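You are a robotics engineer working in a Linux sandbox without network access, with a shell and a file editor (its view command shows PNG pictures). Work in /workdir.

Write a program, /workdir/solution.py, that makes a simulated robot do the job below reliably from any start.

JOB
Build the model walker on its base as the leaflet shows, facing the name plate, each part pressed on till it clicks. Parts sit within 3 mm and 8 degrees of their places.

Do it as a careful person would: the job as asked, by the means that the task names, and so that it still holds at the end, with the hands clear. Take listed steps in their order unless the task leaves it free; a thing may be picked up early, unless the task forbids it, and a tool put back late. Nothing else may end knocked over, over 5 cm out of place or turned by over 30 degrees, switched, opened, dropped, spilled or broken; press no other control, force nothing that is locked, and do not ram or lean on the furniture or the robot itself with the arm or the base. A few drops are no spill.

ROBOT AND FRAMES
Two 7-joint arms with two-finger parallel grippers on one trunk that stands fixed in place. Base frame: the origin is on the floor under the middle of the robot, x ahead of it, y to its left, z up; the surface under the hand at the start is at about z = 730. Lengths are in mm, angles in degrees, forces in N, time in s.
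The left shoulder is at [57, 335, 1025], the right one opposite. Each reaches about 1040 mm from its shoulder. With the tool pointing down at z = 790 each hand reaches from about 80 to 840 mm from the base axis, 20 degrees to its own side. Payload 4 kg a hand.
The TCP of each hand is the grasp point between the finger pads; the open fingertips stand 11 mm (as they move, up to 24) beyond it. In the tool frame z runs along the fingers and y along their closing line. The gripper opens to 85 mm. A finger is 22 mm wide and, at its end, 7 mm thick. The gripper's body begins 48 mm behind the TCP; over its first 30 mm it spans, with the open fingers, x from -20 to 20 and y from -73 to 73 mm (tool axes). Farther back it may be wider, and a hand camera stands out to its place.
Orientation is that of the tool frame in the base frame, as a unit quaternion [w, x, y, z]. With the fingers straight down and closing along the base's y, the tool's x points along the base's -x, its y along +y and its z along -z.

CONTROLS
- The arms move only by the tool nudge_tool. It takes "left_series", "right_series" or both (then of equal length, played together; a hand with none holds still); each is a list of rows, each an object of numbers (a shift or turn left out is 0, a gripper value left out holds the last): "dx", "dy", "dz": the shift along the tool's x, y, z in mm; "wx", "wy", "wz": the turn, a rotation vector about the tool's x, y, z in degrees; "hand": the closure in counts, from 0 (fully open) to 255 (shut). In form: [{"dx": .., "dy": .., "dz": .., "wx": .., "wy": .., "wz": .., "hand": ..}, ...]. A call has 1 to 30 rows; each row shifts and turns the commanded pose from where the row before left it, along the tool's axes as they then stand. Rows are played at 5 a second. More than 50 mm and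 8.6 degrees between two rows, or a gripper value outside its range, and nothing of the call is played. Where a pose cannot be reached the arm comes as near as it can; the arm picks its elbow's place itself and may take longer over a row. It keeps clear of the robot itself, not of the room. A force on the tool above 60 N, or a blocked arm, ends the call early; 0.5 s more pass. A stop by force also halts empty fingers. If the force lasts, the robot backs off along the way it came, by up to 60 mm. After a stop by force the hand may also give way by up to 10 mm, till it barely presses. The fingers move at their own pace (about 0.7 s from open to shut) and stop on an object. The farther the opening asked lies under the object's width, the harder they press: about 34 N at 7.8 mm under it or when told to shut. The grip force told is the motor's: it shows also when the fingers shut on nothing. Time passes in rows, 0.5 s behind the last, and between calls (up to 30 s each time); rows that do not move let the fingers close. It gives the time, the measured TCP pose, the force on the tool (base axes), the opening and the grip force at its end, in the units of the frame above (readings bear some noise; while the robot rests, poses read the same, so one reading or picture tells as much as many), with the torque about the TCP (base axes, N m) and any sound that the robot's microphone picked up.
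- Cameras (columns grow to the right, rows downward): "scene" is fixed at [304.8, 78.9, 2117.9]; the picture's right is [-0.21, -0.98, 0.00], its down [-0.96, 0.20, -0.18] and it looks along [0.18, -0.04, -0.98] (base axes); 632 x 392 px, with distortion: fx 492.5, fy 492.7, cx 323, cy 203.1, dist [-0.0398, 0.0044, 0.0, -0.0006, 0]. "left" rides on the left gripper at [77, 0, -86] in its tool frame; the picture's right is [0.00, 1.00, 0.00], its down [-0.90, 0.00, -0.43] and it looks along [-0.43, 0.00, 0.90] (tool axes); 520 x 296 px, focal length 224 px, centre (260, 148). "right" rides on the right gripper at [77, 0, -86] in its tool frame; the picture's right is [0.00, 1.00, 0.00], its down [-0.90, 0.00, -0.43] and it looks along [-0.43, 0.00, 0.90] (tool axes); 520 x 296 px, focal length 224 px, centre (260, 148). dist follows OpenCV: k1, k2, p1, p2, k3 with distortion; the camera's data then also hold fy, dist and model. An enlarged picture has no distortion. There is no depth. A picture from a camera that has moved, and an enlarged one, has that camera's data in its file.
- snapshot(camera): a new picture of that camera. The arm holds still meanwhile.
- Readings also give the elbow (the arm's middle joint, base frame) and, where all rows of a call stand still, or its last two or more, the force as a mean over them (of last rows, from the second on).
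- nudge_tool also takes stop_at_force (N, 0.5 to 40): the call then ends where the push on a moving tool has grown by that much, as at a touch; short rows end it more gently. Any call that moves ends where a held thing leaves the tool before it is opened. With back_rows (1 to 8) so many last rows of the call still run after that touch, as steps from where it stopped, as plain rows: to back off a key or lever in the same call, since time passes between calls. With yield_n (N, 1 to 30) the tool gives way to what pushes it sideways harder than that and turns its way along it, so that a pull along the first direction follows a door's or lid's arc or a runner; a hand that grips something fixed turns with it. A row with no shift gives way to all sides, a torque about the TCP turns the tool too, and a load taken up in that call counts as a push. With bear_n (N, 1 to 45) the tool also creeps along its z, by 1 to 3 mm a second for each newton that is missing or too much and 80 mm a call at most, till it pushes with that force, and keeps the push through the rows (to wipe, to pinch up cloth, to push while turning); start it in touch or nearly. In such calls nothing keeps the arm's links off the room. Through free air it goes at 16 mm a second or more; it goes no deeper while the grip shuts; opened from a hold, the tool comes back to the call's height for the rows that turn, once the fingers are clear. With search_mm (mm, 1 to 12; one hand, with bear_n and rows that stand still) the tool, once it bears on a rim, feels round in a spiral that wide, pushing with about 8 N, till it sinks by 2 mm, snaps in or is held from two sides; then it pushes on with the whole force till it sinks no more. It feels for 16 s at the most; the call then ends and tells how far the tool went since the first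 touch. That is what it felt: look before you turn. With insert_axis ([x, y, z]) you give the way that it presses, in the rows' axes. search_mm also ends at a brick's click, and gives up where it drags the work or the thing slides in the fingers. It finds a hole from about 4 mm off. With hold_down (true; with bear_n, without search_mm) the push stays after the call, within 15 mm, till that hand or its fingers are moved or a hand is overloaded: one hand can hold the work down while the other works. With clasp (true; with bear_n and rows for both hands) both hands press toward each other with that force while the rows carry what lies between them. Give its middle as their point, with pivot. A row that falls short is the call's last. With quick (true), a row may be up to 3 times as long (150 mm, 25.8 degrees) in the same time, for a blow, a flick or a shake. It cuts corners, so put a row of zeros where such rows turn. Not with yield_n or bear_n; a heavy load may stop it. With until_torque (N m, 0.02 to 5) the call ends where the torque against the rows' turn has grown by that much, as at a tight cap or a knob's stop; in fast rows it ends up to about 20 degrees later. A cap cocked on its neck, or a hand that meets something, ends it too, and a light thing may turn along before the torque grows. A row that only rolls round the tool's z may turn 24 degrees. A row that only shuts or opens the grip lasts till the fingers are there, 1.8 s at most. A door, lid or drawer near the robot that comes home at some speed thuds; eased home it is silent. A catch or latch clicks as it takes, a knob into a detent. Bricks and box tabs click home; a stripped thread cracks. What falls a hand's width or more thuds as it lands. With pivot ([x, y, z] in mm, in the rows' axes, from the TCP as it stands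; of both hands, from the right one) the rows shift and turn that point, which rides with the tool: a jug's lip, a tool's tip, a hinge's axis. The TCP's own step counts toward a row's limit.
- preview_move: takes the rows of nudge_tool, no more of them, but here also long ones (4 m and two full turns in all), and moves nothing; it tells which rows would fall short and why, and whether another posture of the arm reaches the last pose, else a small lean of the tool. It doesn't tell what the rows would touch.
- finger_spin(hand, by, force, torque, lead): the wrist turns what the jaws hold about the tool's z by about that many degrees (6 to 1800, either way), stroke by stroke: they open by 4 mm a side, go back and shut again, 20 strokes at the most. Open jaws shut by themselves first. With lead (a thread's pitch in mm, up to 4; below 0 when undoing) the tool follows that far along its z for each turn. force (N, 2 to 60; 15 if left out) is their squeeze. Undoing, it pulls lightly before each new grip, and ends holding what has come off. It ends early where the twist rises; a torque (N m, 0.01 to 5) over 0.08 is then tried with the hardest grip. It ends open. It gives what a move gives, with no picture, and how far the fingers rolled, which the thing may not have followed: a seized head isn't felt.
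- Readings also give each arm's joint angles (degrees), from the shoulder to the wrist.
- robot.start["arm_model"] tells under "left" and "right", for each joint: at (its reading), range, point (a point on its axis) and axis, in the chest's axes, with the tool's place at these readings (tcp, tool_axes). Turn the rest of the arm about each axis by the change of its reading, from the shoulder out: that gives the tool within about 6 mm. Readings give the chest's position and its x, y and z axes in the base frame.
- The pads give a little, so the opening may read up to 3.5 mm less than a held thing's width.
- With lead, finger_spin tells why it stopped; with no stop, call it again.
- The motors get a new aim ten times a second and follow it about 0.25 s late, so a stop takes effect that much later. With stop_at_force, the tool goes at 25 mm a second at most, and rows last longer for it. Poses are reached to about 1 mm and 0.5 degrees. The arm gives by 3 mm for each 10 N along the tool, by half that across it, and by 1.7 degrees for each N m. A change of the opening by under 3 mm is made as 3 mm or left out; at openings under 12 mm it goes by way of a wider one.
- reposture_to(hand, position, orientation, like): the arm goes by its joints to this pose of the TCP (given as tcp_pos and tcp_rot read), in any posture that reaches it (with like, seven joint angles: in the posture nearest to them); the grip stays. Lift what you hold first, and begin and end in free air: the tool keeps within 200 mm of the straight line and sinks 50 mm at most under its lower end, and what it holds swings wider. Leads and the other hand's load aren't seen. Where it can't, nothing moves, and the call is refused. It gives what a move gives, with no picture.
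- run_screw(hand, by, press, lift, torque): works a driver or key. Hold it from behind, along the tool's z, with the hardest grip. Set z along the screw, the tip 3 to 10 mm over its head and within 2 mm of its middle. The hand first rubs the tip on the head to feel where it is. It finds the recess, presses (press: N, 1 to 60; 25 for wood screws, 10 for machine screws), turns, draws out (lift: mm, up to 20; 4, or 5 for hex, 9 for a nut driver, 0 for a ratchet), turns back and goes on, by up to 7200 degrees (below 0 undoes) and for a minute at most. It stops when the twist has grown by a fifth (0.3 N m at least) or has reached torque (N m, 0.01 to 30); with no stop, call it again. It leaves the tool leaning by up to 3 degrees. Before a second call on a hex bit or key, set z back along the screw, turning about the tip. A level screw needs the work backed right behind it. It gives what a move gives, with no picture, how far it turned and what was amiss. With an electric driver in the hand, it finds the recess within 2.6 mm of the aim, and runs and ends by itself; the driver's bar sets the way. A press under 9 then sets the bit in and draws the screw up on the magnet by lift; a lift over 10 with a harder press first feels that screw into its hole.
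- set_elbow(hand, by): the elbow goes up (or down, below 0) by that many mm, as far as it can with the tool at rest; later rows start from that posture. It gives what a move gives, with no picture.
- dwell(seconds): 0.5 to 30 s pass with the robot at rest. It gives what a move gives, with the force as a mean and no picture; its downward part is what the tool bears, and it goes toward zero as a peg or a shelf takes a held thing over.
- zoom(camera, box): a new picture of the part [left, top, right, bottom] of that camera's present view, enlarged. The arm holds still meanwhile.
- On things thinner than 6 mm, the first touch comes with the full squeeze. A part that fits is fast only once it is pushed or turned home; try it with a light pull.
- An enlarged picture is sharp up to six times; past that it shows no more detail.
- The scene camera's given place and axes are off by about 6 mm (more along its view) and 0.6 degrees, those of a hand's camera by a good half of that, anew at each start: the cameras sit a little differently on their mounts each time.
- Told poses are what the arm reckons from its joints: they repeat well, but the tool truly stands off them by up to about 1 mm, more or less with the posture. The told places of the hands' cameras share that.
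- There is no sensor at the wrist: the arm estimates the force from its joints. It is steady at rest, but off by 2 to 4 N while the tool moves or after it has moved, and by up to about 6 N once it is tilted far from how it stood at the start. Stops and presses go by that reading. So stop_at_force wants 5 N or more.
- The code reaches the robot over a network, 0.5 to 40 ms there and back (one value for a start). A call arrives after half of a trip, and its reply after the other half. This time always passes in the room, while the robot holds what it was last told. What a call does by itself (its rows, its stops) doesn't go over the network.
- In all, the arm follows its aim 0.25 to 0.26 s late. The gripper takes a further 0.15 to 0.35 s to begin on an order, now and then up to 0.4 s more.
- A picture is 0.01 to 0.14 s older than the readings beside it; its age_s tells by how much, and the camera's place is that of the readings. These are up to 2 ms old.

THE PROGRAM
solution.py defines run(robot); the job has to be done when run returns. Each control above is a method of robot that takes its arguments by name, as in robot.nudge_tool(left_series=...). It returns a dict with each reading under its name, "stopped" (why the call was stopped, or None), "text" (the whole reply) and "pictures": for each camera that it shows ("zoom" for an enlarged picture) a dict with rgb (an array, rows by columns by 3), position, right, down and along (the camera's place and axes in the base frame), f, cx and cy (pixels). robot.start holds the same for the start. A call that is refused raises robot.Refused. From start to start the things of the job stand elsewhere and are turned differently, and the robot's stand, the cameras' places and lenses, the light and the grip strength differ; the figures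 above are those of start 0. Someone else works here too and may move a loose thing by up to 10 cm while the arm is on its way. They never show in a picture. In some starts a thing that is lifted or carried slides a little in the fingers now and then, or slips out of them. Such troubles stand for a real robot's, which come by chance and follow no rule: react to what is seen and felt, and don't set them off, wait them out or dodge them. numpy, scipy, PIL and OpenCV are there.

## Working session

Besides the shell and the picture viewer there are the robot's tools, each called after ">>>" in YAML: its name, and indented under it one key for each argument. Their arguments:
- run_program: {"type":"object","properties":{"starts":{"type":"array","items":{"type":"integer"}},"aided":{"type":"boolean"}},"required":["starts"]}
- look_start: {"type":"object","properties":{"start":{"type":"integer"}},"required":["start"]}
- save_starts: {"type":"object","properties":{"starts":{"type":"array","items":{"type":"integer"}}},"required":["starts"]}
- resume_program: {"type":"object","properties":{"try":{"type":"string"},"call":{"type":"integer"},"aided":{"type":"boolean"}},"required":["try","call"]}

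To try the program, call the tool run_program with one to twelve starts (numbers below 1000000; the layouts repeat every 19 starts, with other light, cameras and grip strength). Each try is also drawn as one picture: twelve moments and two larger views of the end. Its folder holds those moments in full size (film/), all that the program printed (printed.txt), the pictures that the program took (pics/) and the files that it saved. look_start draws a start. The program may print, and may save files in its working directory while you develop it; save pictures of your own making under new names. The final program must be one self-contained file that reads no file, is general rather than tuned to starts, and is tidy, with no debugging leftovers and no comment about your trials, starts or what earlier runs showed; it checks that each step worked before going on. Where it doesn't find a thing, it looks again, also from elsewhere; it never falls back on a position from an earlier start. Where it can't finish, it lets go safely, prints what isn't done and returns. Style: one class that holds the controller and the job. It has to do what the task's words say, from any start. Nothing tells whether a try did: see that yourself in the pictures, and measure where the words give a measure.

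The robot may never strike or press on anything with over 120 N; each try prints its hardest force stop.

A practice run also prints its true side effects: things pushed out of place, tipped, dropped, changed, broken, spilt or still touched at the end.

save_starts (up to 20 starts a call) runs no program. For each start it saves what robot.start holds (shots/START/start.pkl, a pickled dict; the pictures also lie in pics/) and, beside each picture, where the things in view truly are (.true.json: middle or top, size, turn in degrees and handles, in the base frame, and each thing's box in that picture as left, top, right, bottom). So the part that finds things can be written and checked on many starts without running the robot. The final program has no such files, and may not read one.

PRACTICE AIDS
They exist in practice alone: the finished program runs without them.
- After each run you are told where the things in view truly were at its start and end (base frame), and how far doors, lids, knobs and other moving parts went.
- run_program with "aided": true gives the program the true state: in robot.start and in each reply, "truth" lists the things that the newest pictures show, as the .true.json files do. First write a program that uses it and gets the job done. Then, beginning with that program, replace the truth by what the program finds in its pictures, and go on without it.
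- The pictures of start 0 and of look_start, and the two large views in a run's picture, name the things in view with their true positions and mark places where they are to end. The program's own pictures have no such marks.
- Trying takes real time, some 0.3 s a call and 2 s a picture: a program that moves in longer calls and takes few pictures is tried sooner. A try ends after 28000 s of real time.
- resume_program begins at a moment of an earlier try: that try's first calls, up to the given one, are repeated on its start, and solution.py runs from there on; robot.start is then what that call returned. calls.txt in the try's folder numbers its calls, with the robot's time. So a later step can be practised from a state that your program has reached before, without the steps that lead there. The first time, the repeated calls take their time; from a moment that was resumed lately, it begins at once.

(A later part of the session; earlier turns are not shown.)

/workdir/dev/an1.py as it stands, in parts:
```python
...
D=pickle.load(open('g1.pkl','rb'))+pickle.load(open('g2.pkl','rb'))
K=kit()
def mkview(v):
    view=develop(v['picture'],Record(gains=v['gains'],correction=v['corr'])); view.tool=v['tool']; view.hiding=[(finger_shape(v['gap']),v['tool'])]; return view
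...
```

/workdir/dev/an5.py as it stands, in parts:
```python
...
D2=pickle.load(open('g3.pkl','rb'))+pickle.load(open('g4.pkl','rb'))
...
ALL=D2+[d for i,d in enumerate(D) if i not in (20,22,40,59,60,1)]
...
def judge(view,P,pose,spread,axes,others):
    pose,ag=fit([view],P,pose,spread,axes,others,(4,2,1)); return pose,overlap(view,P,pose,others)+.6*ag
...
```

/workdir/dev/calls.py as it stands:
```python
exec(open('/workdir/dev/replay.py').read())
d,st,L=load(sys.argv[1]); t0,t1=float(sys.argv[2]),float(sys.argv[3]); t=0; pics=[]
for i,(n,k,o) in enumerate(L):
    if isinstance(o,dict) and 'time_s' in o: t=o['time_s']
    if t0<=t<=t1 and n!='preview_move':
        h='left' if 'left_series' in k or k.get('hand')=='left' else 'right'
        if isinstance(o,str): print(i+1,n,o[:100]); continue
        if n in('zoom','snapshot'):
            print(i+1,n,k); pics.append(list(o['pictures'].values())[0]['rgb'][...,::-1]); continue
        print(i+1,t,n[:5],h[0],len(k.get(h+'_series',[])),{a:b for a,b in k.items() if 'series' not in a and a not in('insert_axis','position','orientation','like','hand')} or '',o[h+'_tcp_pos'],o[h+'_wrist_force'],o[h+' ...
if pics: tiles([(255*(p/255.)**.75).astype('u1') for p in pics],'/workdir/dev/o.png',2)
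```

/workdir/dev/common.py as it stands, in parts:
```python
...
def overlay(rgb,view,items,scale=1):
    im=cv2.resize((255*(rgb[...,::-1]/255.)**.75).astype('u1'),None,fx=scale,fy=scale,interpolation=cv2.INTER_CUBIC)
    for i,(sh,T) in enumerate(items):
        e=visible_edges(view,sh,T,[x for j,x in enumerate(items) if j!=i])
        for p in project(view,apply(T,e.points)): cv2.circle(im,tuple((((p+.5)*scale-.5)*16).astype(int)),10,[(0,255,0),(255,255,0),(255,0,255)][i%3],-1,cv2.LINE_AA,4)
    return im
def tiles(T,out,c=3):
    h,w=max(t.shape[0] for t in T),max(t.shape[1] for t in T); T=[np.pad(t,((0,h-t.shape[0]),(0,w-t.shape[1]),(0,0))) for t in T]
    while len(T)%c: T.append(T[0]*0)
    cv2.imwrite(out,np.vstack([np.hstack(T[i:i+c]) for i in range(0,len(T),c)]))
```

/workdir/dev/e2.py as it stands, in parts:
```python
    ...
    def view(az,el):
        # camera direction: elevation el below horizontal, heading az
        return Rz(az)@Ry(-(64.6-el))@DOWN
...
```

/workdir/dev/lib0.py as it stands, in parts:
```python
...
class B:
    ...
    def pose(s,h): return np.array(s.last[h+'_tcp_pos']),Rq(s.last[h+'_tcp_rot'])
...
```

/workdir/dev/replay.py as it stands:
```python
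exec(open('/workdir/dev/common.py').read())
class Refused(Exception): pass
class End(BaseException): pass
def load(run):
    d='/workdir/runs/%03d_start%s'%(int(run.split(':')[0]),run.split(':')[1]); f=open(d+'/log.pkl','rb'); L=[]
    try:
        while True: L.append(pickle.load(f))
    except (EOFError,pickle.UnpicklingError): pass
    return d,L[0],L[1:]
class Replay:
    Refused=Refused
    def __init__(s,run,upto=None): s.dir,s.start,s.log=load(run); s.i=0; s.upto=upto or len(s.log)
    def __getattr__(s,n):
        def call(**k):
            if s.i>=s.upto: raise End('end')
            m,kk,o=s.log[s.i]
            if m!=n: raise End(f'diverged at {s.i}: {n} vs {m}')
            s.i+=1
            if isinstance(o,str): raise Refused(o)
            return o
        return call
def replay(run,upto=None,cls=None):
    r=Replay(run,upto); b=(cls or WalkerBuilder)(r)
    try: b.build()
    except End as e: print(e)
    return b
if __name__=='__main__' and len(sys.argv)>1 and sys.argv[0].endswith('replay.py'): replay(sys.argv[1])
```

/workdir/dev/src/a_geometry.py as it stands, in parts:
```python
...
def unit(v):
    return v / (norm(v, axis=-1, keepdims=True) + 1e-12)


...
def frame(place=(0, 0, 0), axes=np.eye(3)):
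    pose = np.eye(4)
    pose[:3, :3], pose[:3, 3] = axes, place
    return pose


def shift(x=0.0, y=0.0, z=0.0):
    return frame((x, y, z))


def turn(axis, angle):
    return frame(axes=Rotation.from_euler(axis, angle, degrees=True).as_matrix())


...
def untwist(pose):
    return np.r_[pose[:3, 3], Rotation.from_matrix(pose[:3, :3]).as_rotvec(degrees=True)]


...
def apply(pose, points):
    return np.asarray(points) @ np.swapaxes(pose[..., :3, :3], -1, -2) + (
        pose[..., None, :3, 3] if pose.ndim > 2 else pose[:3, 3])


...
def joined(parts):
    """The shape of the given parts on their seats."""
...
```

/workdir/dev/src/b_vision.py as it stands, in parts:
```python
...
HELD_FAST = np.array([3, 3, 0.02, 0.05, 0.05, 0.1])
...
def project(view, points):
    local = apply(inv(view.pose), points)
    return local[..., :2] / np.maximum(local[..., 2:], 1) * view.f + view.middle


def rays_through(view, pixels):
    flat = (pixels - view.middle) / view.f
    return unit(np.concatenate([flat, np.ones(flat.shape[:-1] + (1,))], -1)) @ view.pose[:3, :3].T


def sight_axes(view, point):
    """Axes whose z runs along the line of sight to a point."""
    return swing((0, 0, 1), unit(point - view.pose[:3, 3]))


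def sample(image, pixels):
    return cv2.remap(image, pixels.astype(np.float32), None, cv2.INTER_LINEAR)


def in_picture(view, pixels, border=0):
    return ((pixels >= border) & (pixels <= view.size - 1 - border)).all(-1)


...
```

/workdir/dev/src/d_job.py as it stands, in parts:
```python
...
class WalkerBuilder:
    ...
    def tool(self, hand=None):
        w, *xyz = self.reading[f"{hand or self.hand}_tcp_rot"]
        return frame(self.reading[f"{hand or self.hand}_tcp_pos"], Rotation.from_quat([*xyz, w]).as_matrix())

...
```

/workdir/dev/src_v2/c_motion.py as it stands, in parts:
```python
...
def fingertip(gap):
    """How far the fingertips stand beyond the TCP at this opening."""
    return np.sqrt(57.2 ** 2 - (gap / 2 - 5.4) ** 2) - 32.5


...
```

View /workdir/dev/o.png

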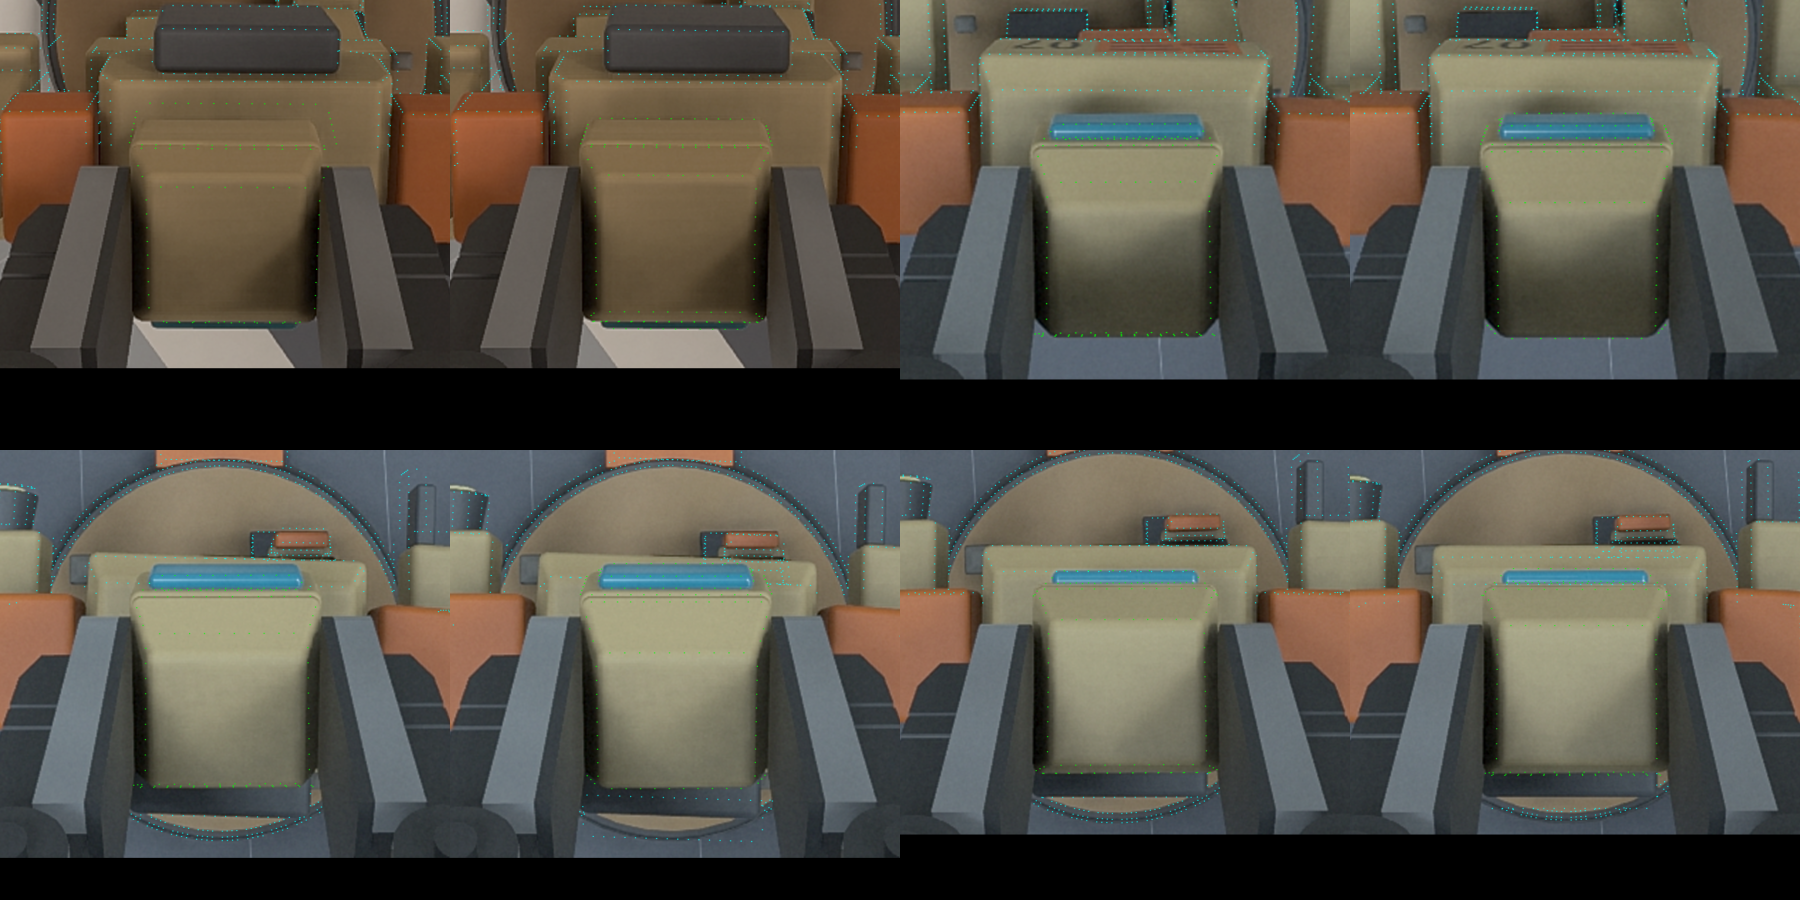

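```bash
cd /workdir/dev; awk '$1>280 && $1<600' ../runs/018_start13/say.txt | cut -c1-200 | grep -v -e play -e aside | head -70; python3 calls.py 18:13 310 330 | cut -c1-150
```

```text
 283.7 s    gap 76.1 of 76.2, force 33.7 off [-0.  -0.9  0.4  0.  -0.1 -0. ]
 287.8 s    held 1.41 1.41 changed [-0.  -0.3 -0.  -0.   0.   0. ]
 287.8 s    walker 1.35 changed [ 1.6  0.7  0.   0.2 -1.8 -0.1]
 290.0 s    held 1.41 1.41 changed [-0. -0. -0. -0.  0.  0.]
 290.0 s    walker 1.35 changed [-0.   0.2 -0.1 -0.1  0.1 -0.1]
 299.8 s    push 9.3/1 8.6/2 7.8/4 7.5/6 7.1/8 6.0/9 5.2/11 5.0/12 4.6/14 0.4/10 click
 302.9 s  the torso has clicked home
 302.9 s  claw arm: left 15>15 w22
 317.2 s    sight 0.76 moved [ 32.9 155.3]
 317.2 s  looking for the claw arm
 319.8 s    from the hand: 0.92
 329.4 s    from the hand: 0.84
 336.8 s    from the hand: 0.83
 352.4 s    from the hand: 0.73
 364.4 s    from the scene: 0.83
 364.4 s    the claw arm is at [370. 194. 754.] up [ 0.24  0.75 -0.62]
 364.4 s  claw arm: right 15>46 w19, right 21>52 w22, left 38>60 w22, left 15>15 w22
 403.4 s    sight 0.87 moved [1.1 1.8]
 403.4 s  looking for the claw arm
 407.7 s    from the hand: 0.81
 422.4 s    from the hand: 0.91
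 431.2 s    from the hand: 0.89
 438.6 s    from the hand: 0.85
 450.8 s    from the scene: 1.43
 450.8 s    the claw arm is at [419. 189. 742.] up [ 0.99  0.02 -0.15]
 450.8 s  claw arm: right 39>60 w22, left 15>15 w22
 487.4 s    sight 1.48 moved [2.3 0.9]
 488.6 s    sight 1.48 moved [0.1 1.3]
 492.5 s    gap 22.1 of 22, force 34.0 off [-0.2 -0.4  0.5  0.1  0.1  0.3]
 498.9 s    held 1.34 1.48 changed [-1.8 -0.1  0.2  0.4  1.5  0.2]
 505.2 s  claw arm: left 15>15 w22
 522.5 s    sight 1.37 moved [1.6 1. ]
 523.6 s    sight 1.41 moved [0.5 0.1]
 527.7 s    gap 22.1 of 22, force 34.1 off [ 0.1  0.2  0.3  0.1 -0.   0.2]
 530.5 s    held 1.34 1.38 changed [ 0.7  0.3  0.5 -0.   0.   0.1]
 530.5 s    walker 1.35 changed [-1.7 -1.7  0.4 -0.3  0.3  0.1]
 532.9 s    held 1.34 1.38 changed [-0.  -0.1 -0.  -0.   0.   0.1]
 532.9 s    walker 1.40 changed [ 0.2  0.4 -0.3  0.   0.1  1. ]
 541.4 s    push 8.1/3 6.4/5 6.0/7 5.5/9 4.2/10 3.3/12 2.3/13 -1.5/10 click
 544.5 s  the claw arm has clicked home
 544.5 s  lamp arm: left 27>45 w22
 552.6 s    sight 1.46 moved [3.3 4.4]
 554.0 s    sight 1.43 moved [0.5 1.1]
 557.4 s    gap 22.1 of 22, force 33.5 off [ 0.8 -0.   0.1  0.  -0.2  0.1]
 562.0 s    held 1.27 1.41 changed [ 1.7  0.5  0.9  0.2 -8.1  0.5]
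 562.0 s    walker 1.34 changed [ 0.6 -0.4 -0.  -0.2 -1.5  0. ]
 564.7 s    held 1.39 1.40 changed [0.1 0.1 0.1 0.  0.  0. ]
 564.7 s    walker 1.38 changed [-0.2 -0.3 -0.2 -0.   0.1  0. ]
 574.2 s    push 7.5/2 6.2/2 5.3/4 4.8/7 4.4/10 3.9/12 3.3/15 3.1/16 2.9/17 2.5/19 jam
 575.1 s    held 1.38 1.41 changed [-0.  -0.1 -0.   0.   0.   0. ]
 575.1 s    walker 1.33 changed [-0.7  0.2  0.7  0.1  1.1 -0.3]
 575.1 s    no click, off [-0.3 -0.3  5.4 -0.7 -0.1 -0.2]
 578.6 s    held 1.38 1.40 changed [-0.   0.1 -0.   0.   0.   0. ]
 578.6 s    walker 1.33 changed [-0.4 -0.1  0.   0.1  0.3 -0.2]
 578.6 s  trouble: the lamp arm has shifted too far in the fingers
 588.0 s  lamp arm: left 15>15 w22
 593.2 s    sight 1.46 moved [7.1 0.8]
 594.2 s    sight 1.48 moved [0.6 0.5]
 598.9 s    gap 22.1 of 22, force 33.6 off [-0.6  0.5 -0.5  0.   0.3  0.1]
239 313.4 repos r 0  [430.2, -469.8, 991.0] [-1.0, 0.5, -0.1] [-0.1, -0.12, 0.0] 85.2  
241 316.6 nudge l 12  [406.4, 191.2, 839.3] [0.0, 0.2, 1.4] [-0.02, 0.17, 0.18] 39.6  
242 317.2 nudge l 1  [406.4, 191.6, 839.7] [-0.3, 0.2, 1.2] [-0.05, 0.13, 0.19] 39.6  
243 zoom {'camera': 'left', 'box': [188, 108, 355, 203]}
245 319.8 nudge l 7  [395.9, 190.8, 900.5] [1.0, -0.4, 1.1] [-0.04, 0.22, -0.04] 39.6  
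246 321.3 dwell r 0 {'seconds': 1} [430.6, -469.6, 990.9] [0.1, -1.3, 0.0] [0.21, -0.15, 0.01] 85.2  
247 zoom {'camera': 'left', 'box': [87, 0, 450, 206]}
249 329.4 nudge l 12  [395.5, 190.9, 900.3] [-0.1, 0.3, 0.4] [-0.16, 0.02, 0.06] 39.6  
```

View /workdir/dev/o.png

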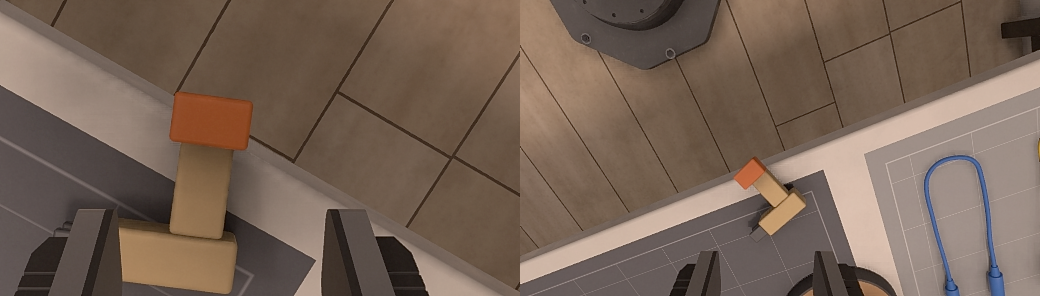

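```bash
cd /workdir/dev; cat > tr.py <<'EOF'
exec(open('/workdir/dev/replay.py').read())
d,st,L=load(sys.argv[1]); t=0; last=None
for i,(n,k,o) in enumerate(L):
    if isinstance(o,str): continue
    t=o.get('time_s',t)
    if 'truth' in o and n in('zoom','snapshot'):
        for x in o['truth']:
            if x['name']==sys.argv[2]:
                s=(x['centre'],x['yaw'],x['tilt'])
                if s!=last: print(i+1,t,*s)
                last=s
EOF
python3 tr.py 18:13 'claw arm' | head; python3 tr.py 18:13 'lamp arm'
```

```text
3 9.9 [418.0, 176.0, 745.0] -158.0 100
312 498.9 [543.0, -76.0, 778.0] 150.0 1
326 522.5 [542.0, -74.0, 759.0] 150.0 0
335 530.5 [598.0, 152.0, 868.0] 100.0 0
339 532.9 [597.0, 163.0, 854.0] 100.0 0
357 552.6 [598.0, 161.0, 842.0] 101.0 1
365 562.0 [598.0, 162.0, 842.0] 101.0 1
384 575.1 [598.0, 162.0, 846.0] 100.0 4
389 578.6 [598.0, 163.0, 845.0] 100.0 2
429 622.0 [597.0, 162.0, 845.0] 100.0 1
3 9.9 [610.0, 29.0, 742.0] -14.0 72
365 562.0 [578.0, 256.0, 868.0] 100.0 0
369 564.7 [580.0, 246.0, 857.0] 100.0 9
384 575.1 [581.0, 247.0, 849.0] 100.0 8
389 578.6 [579.0, 259.0, 868.0] 100.0 8
398 593.2 [547.0, -80.0, 759.0] 90.0 0
408 602.9 [581.0, 257.0, 867.0] 99.0 1
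412 605.5 [583.0, 244.0, 853.0] 99.0 0
429 622.0 [581.0, 245.0, 843.0] 100.0 0
442 634.2 [582.0, 245.0, 843.0] 100.0 0
```

```bash
cd /workdir/dev && cat > an6.py <<'EOF'
exec(open('/workdir/dev/an5.py').read().split("if __name__=='__main__':\n  S")[0])
T=[]
for d in [x for x in D2 if x['name']=='lamp arm' and x['run']=='18:13'][:1]+[D[43],D[57]]:
        v=d['views'][0]; view=mkview(v); P=K[d['name']]; WS=joined([K[o] for o in d['built']])
        g=view.tool@inv(d['grasp']); ax=sight_axes(view,apply(g,P.centre)); W=v['walker']
        H,sc=judge(view,P,g,HELD_FAST,ax,[(WS,W)])
        c=(project(view,apply(H,P.centre))*3).astype(int); r=int(3*view.f*38/norm(apply(H,P.centre)-view.pose[:3,3]))
        print(d['run'],untwist(inv(d['grasp'])@v['held']).round(1),sc)
        for x in (overlay(v['picture']['rgb'],view,[(P,view.tool@inv(v['held'])),(WS,W)],3),overlay(v['picture']['rgb'],view,[(P,H),(WS,W)],3)):
            x=np.pad(x,((r,r),(r,r),(0,0))); T.append(cv2.resize(x[c[1]:c[1]+2*r,c[0]:c[0]+2*r],(560,560),interpolation=cv2.INTER_CUBIC))
tiles(T[::2]+T[1::2],'o.png',3)
EOF
python3 an6.py
```

```text
18:13 [ 1.7  0.5  0.9  0.2 -8.1  0.5] 1.2735510842909987
16:5 [-0.7  0.   2.4 -0.2 -0.1  0.2] 1.3988119588200612
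16:7 [ 1.   0.2 -1.   0.2 -2.2 -0.1] 1.1678980262800696
```

View /workdir/dev/o.png

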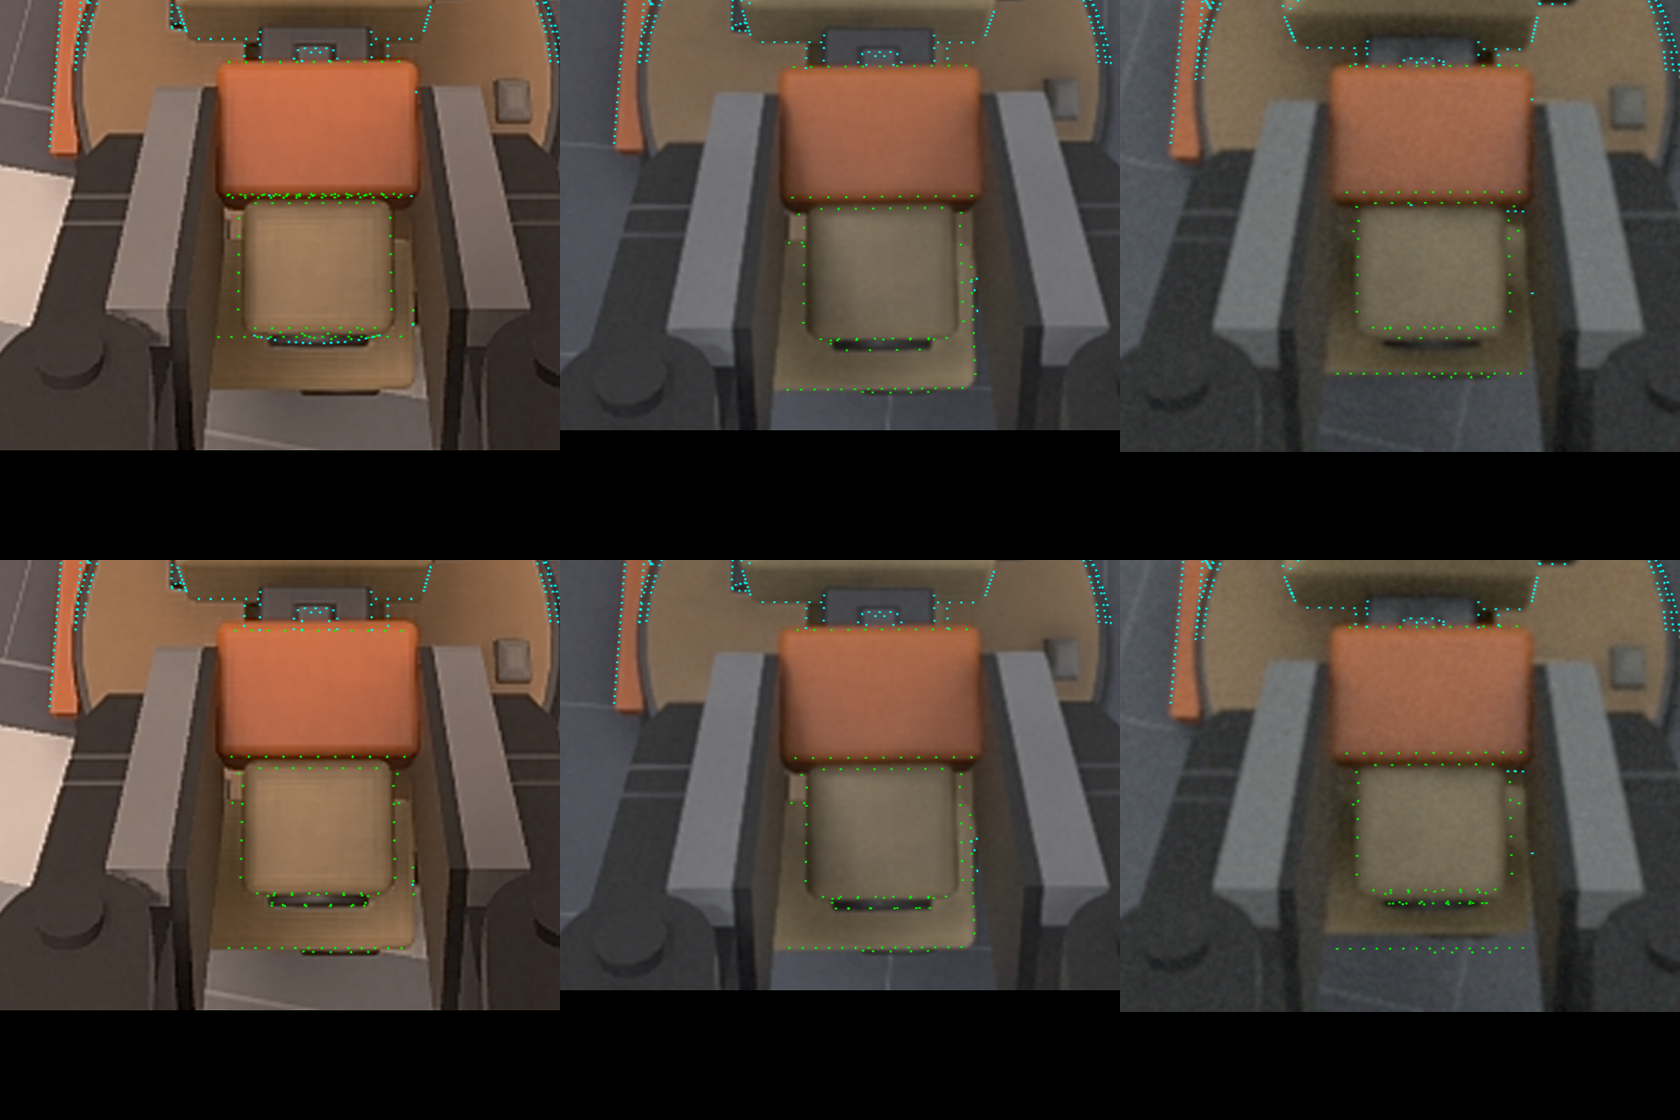

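```bash
cd /workdir/dev && cat > an7.py <<'EOF'
exec(open('/workdir/dev/an5.py').read().split("if __name__=='__main__':\n  S")[0])
def cast2(things, eye, rays):
    depth, facet = np.full(len(rays), np.inf), np.zeros(len(rays), int); k=1
    for shape, pose in things:
        origin, ways = apply(inv(pose), eye), rays @ pose[:3, :3]
        for body in shape.bodies:
            to = body.middle - origin
            near = np.nonzero(to @ to - (ways @ to) ** 2 < body.radius ** 2)[0]
            slope = ways[near] @ body.normals.T + 1e-12
            at = (body.offsets - body.normals @ origin) / slope
            en=np.where(slope < 0, at, -np.inf); enter, leave = en.max(1), np.where(slope > 0, at, np.inf).min(1)
            hit = (enter < leave) & (enter > 0) & (enter < depth[near])
            depth[near[hit]]=enter[hit]; facet[near[hit]]=k+(en.argmax(1)[hit] if MODE else 0); k+=len(body.normals)
    return facet
MODE=1
def unexplained(view,P,pose,others,guess):
    outline = project(view, apply(guess, P.corners)); low, high = outline.min(0), outline.max(0); rim = 0.15 * (high - low).max()
    pixels = np.stack(np.meshgrid(*np.linspace(low - rim, high + rim, 120).T), -1)
    ok=in_picture(view,pixels).ravel()
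    f=cast2([(P,pose),*others,*view.hiding],view.pose[:3,3],rays_through(view,pixels).reshape(-1,3))[ok]
    sh=sample(view.shades,pixels).reshape(-1,3)[ok]
    n=np.bincount(f); m=np.array([np.bincount(f,c) for c in sh.T]).T/np.maximum(n,1)[:,None]
    return ((sh-m[f])**2).sum(1).mean()
PIV=np.array([3,3,.02,.8,.8,.8])
def cands(view,P,g,others,width):
    ax=sight_axes(view,apply(g,P.centre)); pinch=view.tool@shift(z=fingertip(width)-8)
    out=[judge(view,P,g,HELD_FAST,ax,others)]
    # sight axes with y along the closing line
    z=ax[:3,2]; y=unit(view.tool[:3,1]-z*(z@view.tool[:3,1])); ax2=frame(axes=np.c_[np.cross(y,z),y,z])
    for a in (0,-4,4,-8,8,-12,12):
        out.append(judge(view,P,pinch@turn('y',a)@inv(pinch)@g,np.array([4,1,.02,1.2,10,1.2]),ax2,others))
    return out
sel=[d for d in ALL if d['name'] in('head','lamp arm') or d['run'] in ('16:7','15:1','15:4') and 'leg' in d['name']]
for d in sel[int(sys.argv[1])::2]:
    v=d['views'][0] if d['name']!='head' else d['views'][1]; view=mkview(v); P=K[d['name']]; WS=joined([K[o] for o in d['built']]); others=[(WS,v['walker'])]
    g=view.tool@inv(d['grasp']); s=f"{d['run']} {d['name'][:6]:6}"; pinch=view.tool@shift(z=fingertip(d['width'])-8)
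    for a in (0,6):
        g2=pinch@turn('y',a)@inv(pinch)@g
        C=cands(view,P,g2,others,d['width']); u=np.array([unexplained(view,P,p,others,g2) for p,sc in C]); sc=np.array([c[1] for c in C])
        ang=[untwist(inv(view.tool)@p@inv(g)@view.tool)[4] for p,_ in C]
        i,j=u.argmin(),sc.argmax()
        s+=f" || render: {ang[i]:5.1f}deg {u[i]/u[0]:.2f} edges: {ang[j]:5.1f}deg {sc[j]-sc[0]:+.2f} ({u[j]/u[0]:.2f})"
    print(s,flush=True)
EOF
export OMP_NUM_THREADS=1 OPENBLAS_NUM_THREADS=1; (python3 an7.py 0 > a0.txt &); python3 an7.py 1 > a1.txt; sleep 8; cat a0.txt a1.txt | sort -k2,2 -s
```

```text
15:1 bent l || render:  -0.0deg 1.00 edges:  -0.3deg +0.03 (1.00) || render:  -0.3deg 0.97 edges:  -0.3deg +0.19 (0.97)
15:4 bent l || render:  -2.8deg 0.78 edges:  -2.4deg +0.16 (0.91) || render:  -2.6deg 0.54 edges:  -2.2deg +0.50 (0.57)
16:7 bent l || render:   0.2deg 0.94 edges:   0.2deg +0.05 (0.94) || render:   0.3deg 0.84 edges:   0.3deg +0.49 (0.84)
18:10 head   || render:  -2.4deg 0.97 edges:  -2.4deg +0.03 (0.97) || render:  -2.3deg 0.95 edges:  -2.3deg +0.12 (0.95)
18:11 head   || render:  10.7deg 0.74 edges:  -0.4deg +0.01 (1.00) || render:   9.5deg 0.91 edges:  -0.3deg +0.12 (1.19)
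18:12 head   || render:  -0.0deg 1.00 edges: -16.4deg +0.06 (1.98) || render:  -2.0deg 0.94 edges:  -4.1deg +0.05 (1.11)
18:12 head   || render:  -5.9deg 0.84 edges:  -5.9deg +0.07 (0.84) || render:   0.4deg 0.77 edges:  -6.1deg +0.25 (0.82)
15:1 head   || render:  -2.5deg 0.96 edges:  -3.2deg +0.05 (0.99) || render:  -2.3deg 0.91 edges:  -2.6deg +0.11 (0.92)
15:2 head   || render:  -1.5deg 0.99 edges:  -1.6deg +0.01 (1.01) || render:   6.0deg 1.00 edges:  -1.7deg +0.05 (1.09)
15:3 head   || render:  -0.0deg 1.00 edges:  -3.4deg +0.03 (1.07) || render:  -3.2deg 0.88 edges:  -3.2deg +0.10 (0.88)
15:4 head   || render:  -0.0deg 1.00 edges:  -3.3deg +0.03 (1.02) || render:  -2.8deg 0.86 edges:  -3.3deg +0.10 (0.87)
16:3 head   || render:  -0.0deg 1.00 edges:  -2.9deg +0.03 (1.06) || render:  -2.2deg 0.93 edges:  -3.0deg +0.06 (0.98)
16:5 head   || render:  -0.0deg 1.00 edges:  -2.3deg +0.01 (1.03) || render:   6.0deg 1.00 edges:  -2.4deg +0.05 (1.11)
16:6 head   || render:  -1.3deg 0.99 edges:  -1.1deg +0.10 (1.01) || render:  23.3deg 0.91 edges:  -1.2deg +0.17 (1.17)
16:7 head   || render:   0.5deg 0.99 edges:  -2.2deg +0.05 (1.04) || render:  23.5deg 0.88 edges:  -2.4deg +0.05 (1.12)
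18:8 head   || render:  11.7deg 0.84 edges:  -1.4deg +0.11 (1.04) || render:  11.7deg 0.98 edges:  -1.3deg +0.16 (1.17)
18:10 head   || render:   8.8deg 0.93 edges:  -0.7deg +0.01 (1.05) || render:   6.0deg 1.00 edges:  -1.2deg +0.05 (1.19)
18:12 head   || render:  -0.0deg 1.00 edges: -16.4deg +0.06 (1.98) || render:  -2.0deg 0.94 edges:  -4.1deg +0.05 (1.11)
18:13 head   || render:  -1.7deg 0.99 edges:  -2.2deg +0.02 (1.02) || render:  -1.8deg 0.92 edges:  -2.3deg +0.05 (0.95)
18:8 lamp a || render:   0.0deg 1.00 edges:   0.7deg +0.03 (1.01) || render:   0.9deg 0.93 edges:   0.9deg +0.18 (0.93)
18:10 lamp a || render:  -1.6deg 0.96 edges:  -1.2deg +0.10 (0.97) || render:  -1.1deg 0.89 edges:  -1.4deg +0.24 (0.89)
18:13 lamp a || render:  -0.4deg 1.00 edges:  -0.3deg +0.01 (1.01) || render:  -0.4deg 0.97 edges:  -0.3deg +0.31 (0.97)
18:11 lamp a || render:   0.0deg 1.00 edges:   1.4deg +0.04 (1.02) || render:   1.5deg 0.96 edges:   0.9deg +0.18 (0.96)
18:12 lamp a || render:  -0.0deg 1.00 edges:  -1.0deg +0.06 (1.07) || render:  -1.2deg 0.95 edges:  -0.7deg +0.19 (0.97)
18:13 lamp a || render:  -1.7deg 0.88 edges:   8.5deg +0.15 (0.97) || render:  -1.9deg 0.91 edges:   8.4deg +0.15 (0.99)
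15:1 lamp a || render:  -1.6deg 0.98 edges:  -1.3deg +0.05 (1.00) || render:  -1.7deg 0.91 edges:  -1.1deg +0.18 (0.95)
15:2 lamp a || render:  -0.3deg 0.98 edges:  -0.2deg +0.02 (0.99) || render:  -0.3deg 0.87 edges:  -0.2deg +0.30 (0.91)
15:3 lamp a || render:   0.0deg 1.00 edges:   1.2deg +0.05 (1.04) || render:   0.6deg 0.90 edges:   1.0deg +0.19 (0.91)
15:4 lamp a || render:  -0.0deg 1.00 edges:  -0.4deg +0.03 (1.02) || render:  -0.5deg 0.86 edges:  -0.4deg +0.31 (0.88)
16:3 lamp a || render:   0.0deg 1.00 edges:  -0.3deg +0.00 (1.01) || render:   1.3deg 0.85 edges:   0.1deg +0.27 (0.86)
16:5 lamp a || render:  -0.6deg 0.92 edges:  -0.3deg +0.03 (0.92) || render:  -0.9deg 0.86 edges:  -0.2deg +0.14 (0.88)
16:6 lamp a || render:   0.0deg 1.00 edges:   1.1deg +0.07 (1.02) || render:   0.9deg 0.95 edges:   0.9deg +0.17 (0.95)
16:7 lamp a || render:   2.5deg 0.97 edges:   2.8deg +0.29 (0.99) || render:   2.4deg 0.96 edges:   2.4deg +0.18 (0.96)
15:4 straig || render:  -0.0deg 0.99 edges:   0.1deg +0.02 (0.99) || render:  -0.0deg 0.62 edges:   0.0deg +0.60 (0.63)
16:7 straig || render:  -2.6deg 0.98 edges:  -2.6deg +0.12 (0.98) || render:  -2.3deg 0.85 edges:  -2.5deg +0.33 (0.94)
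```

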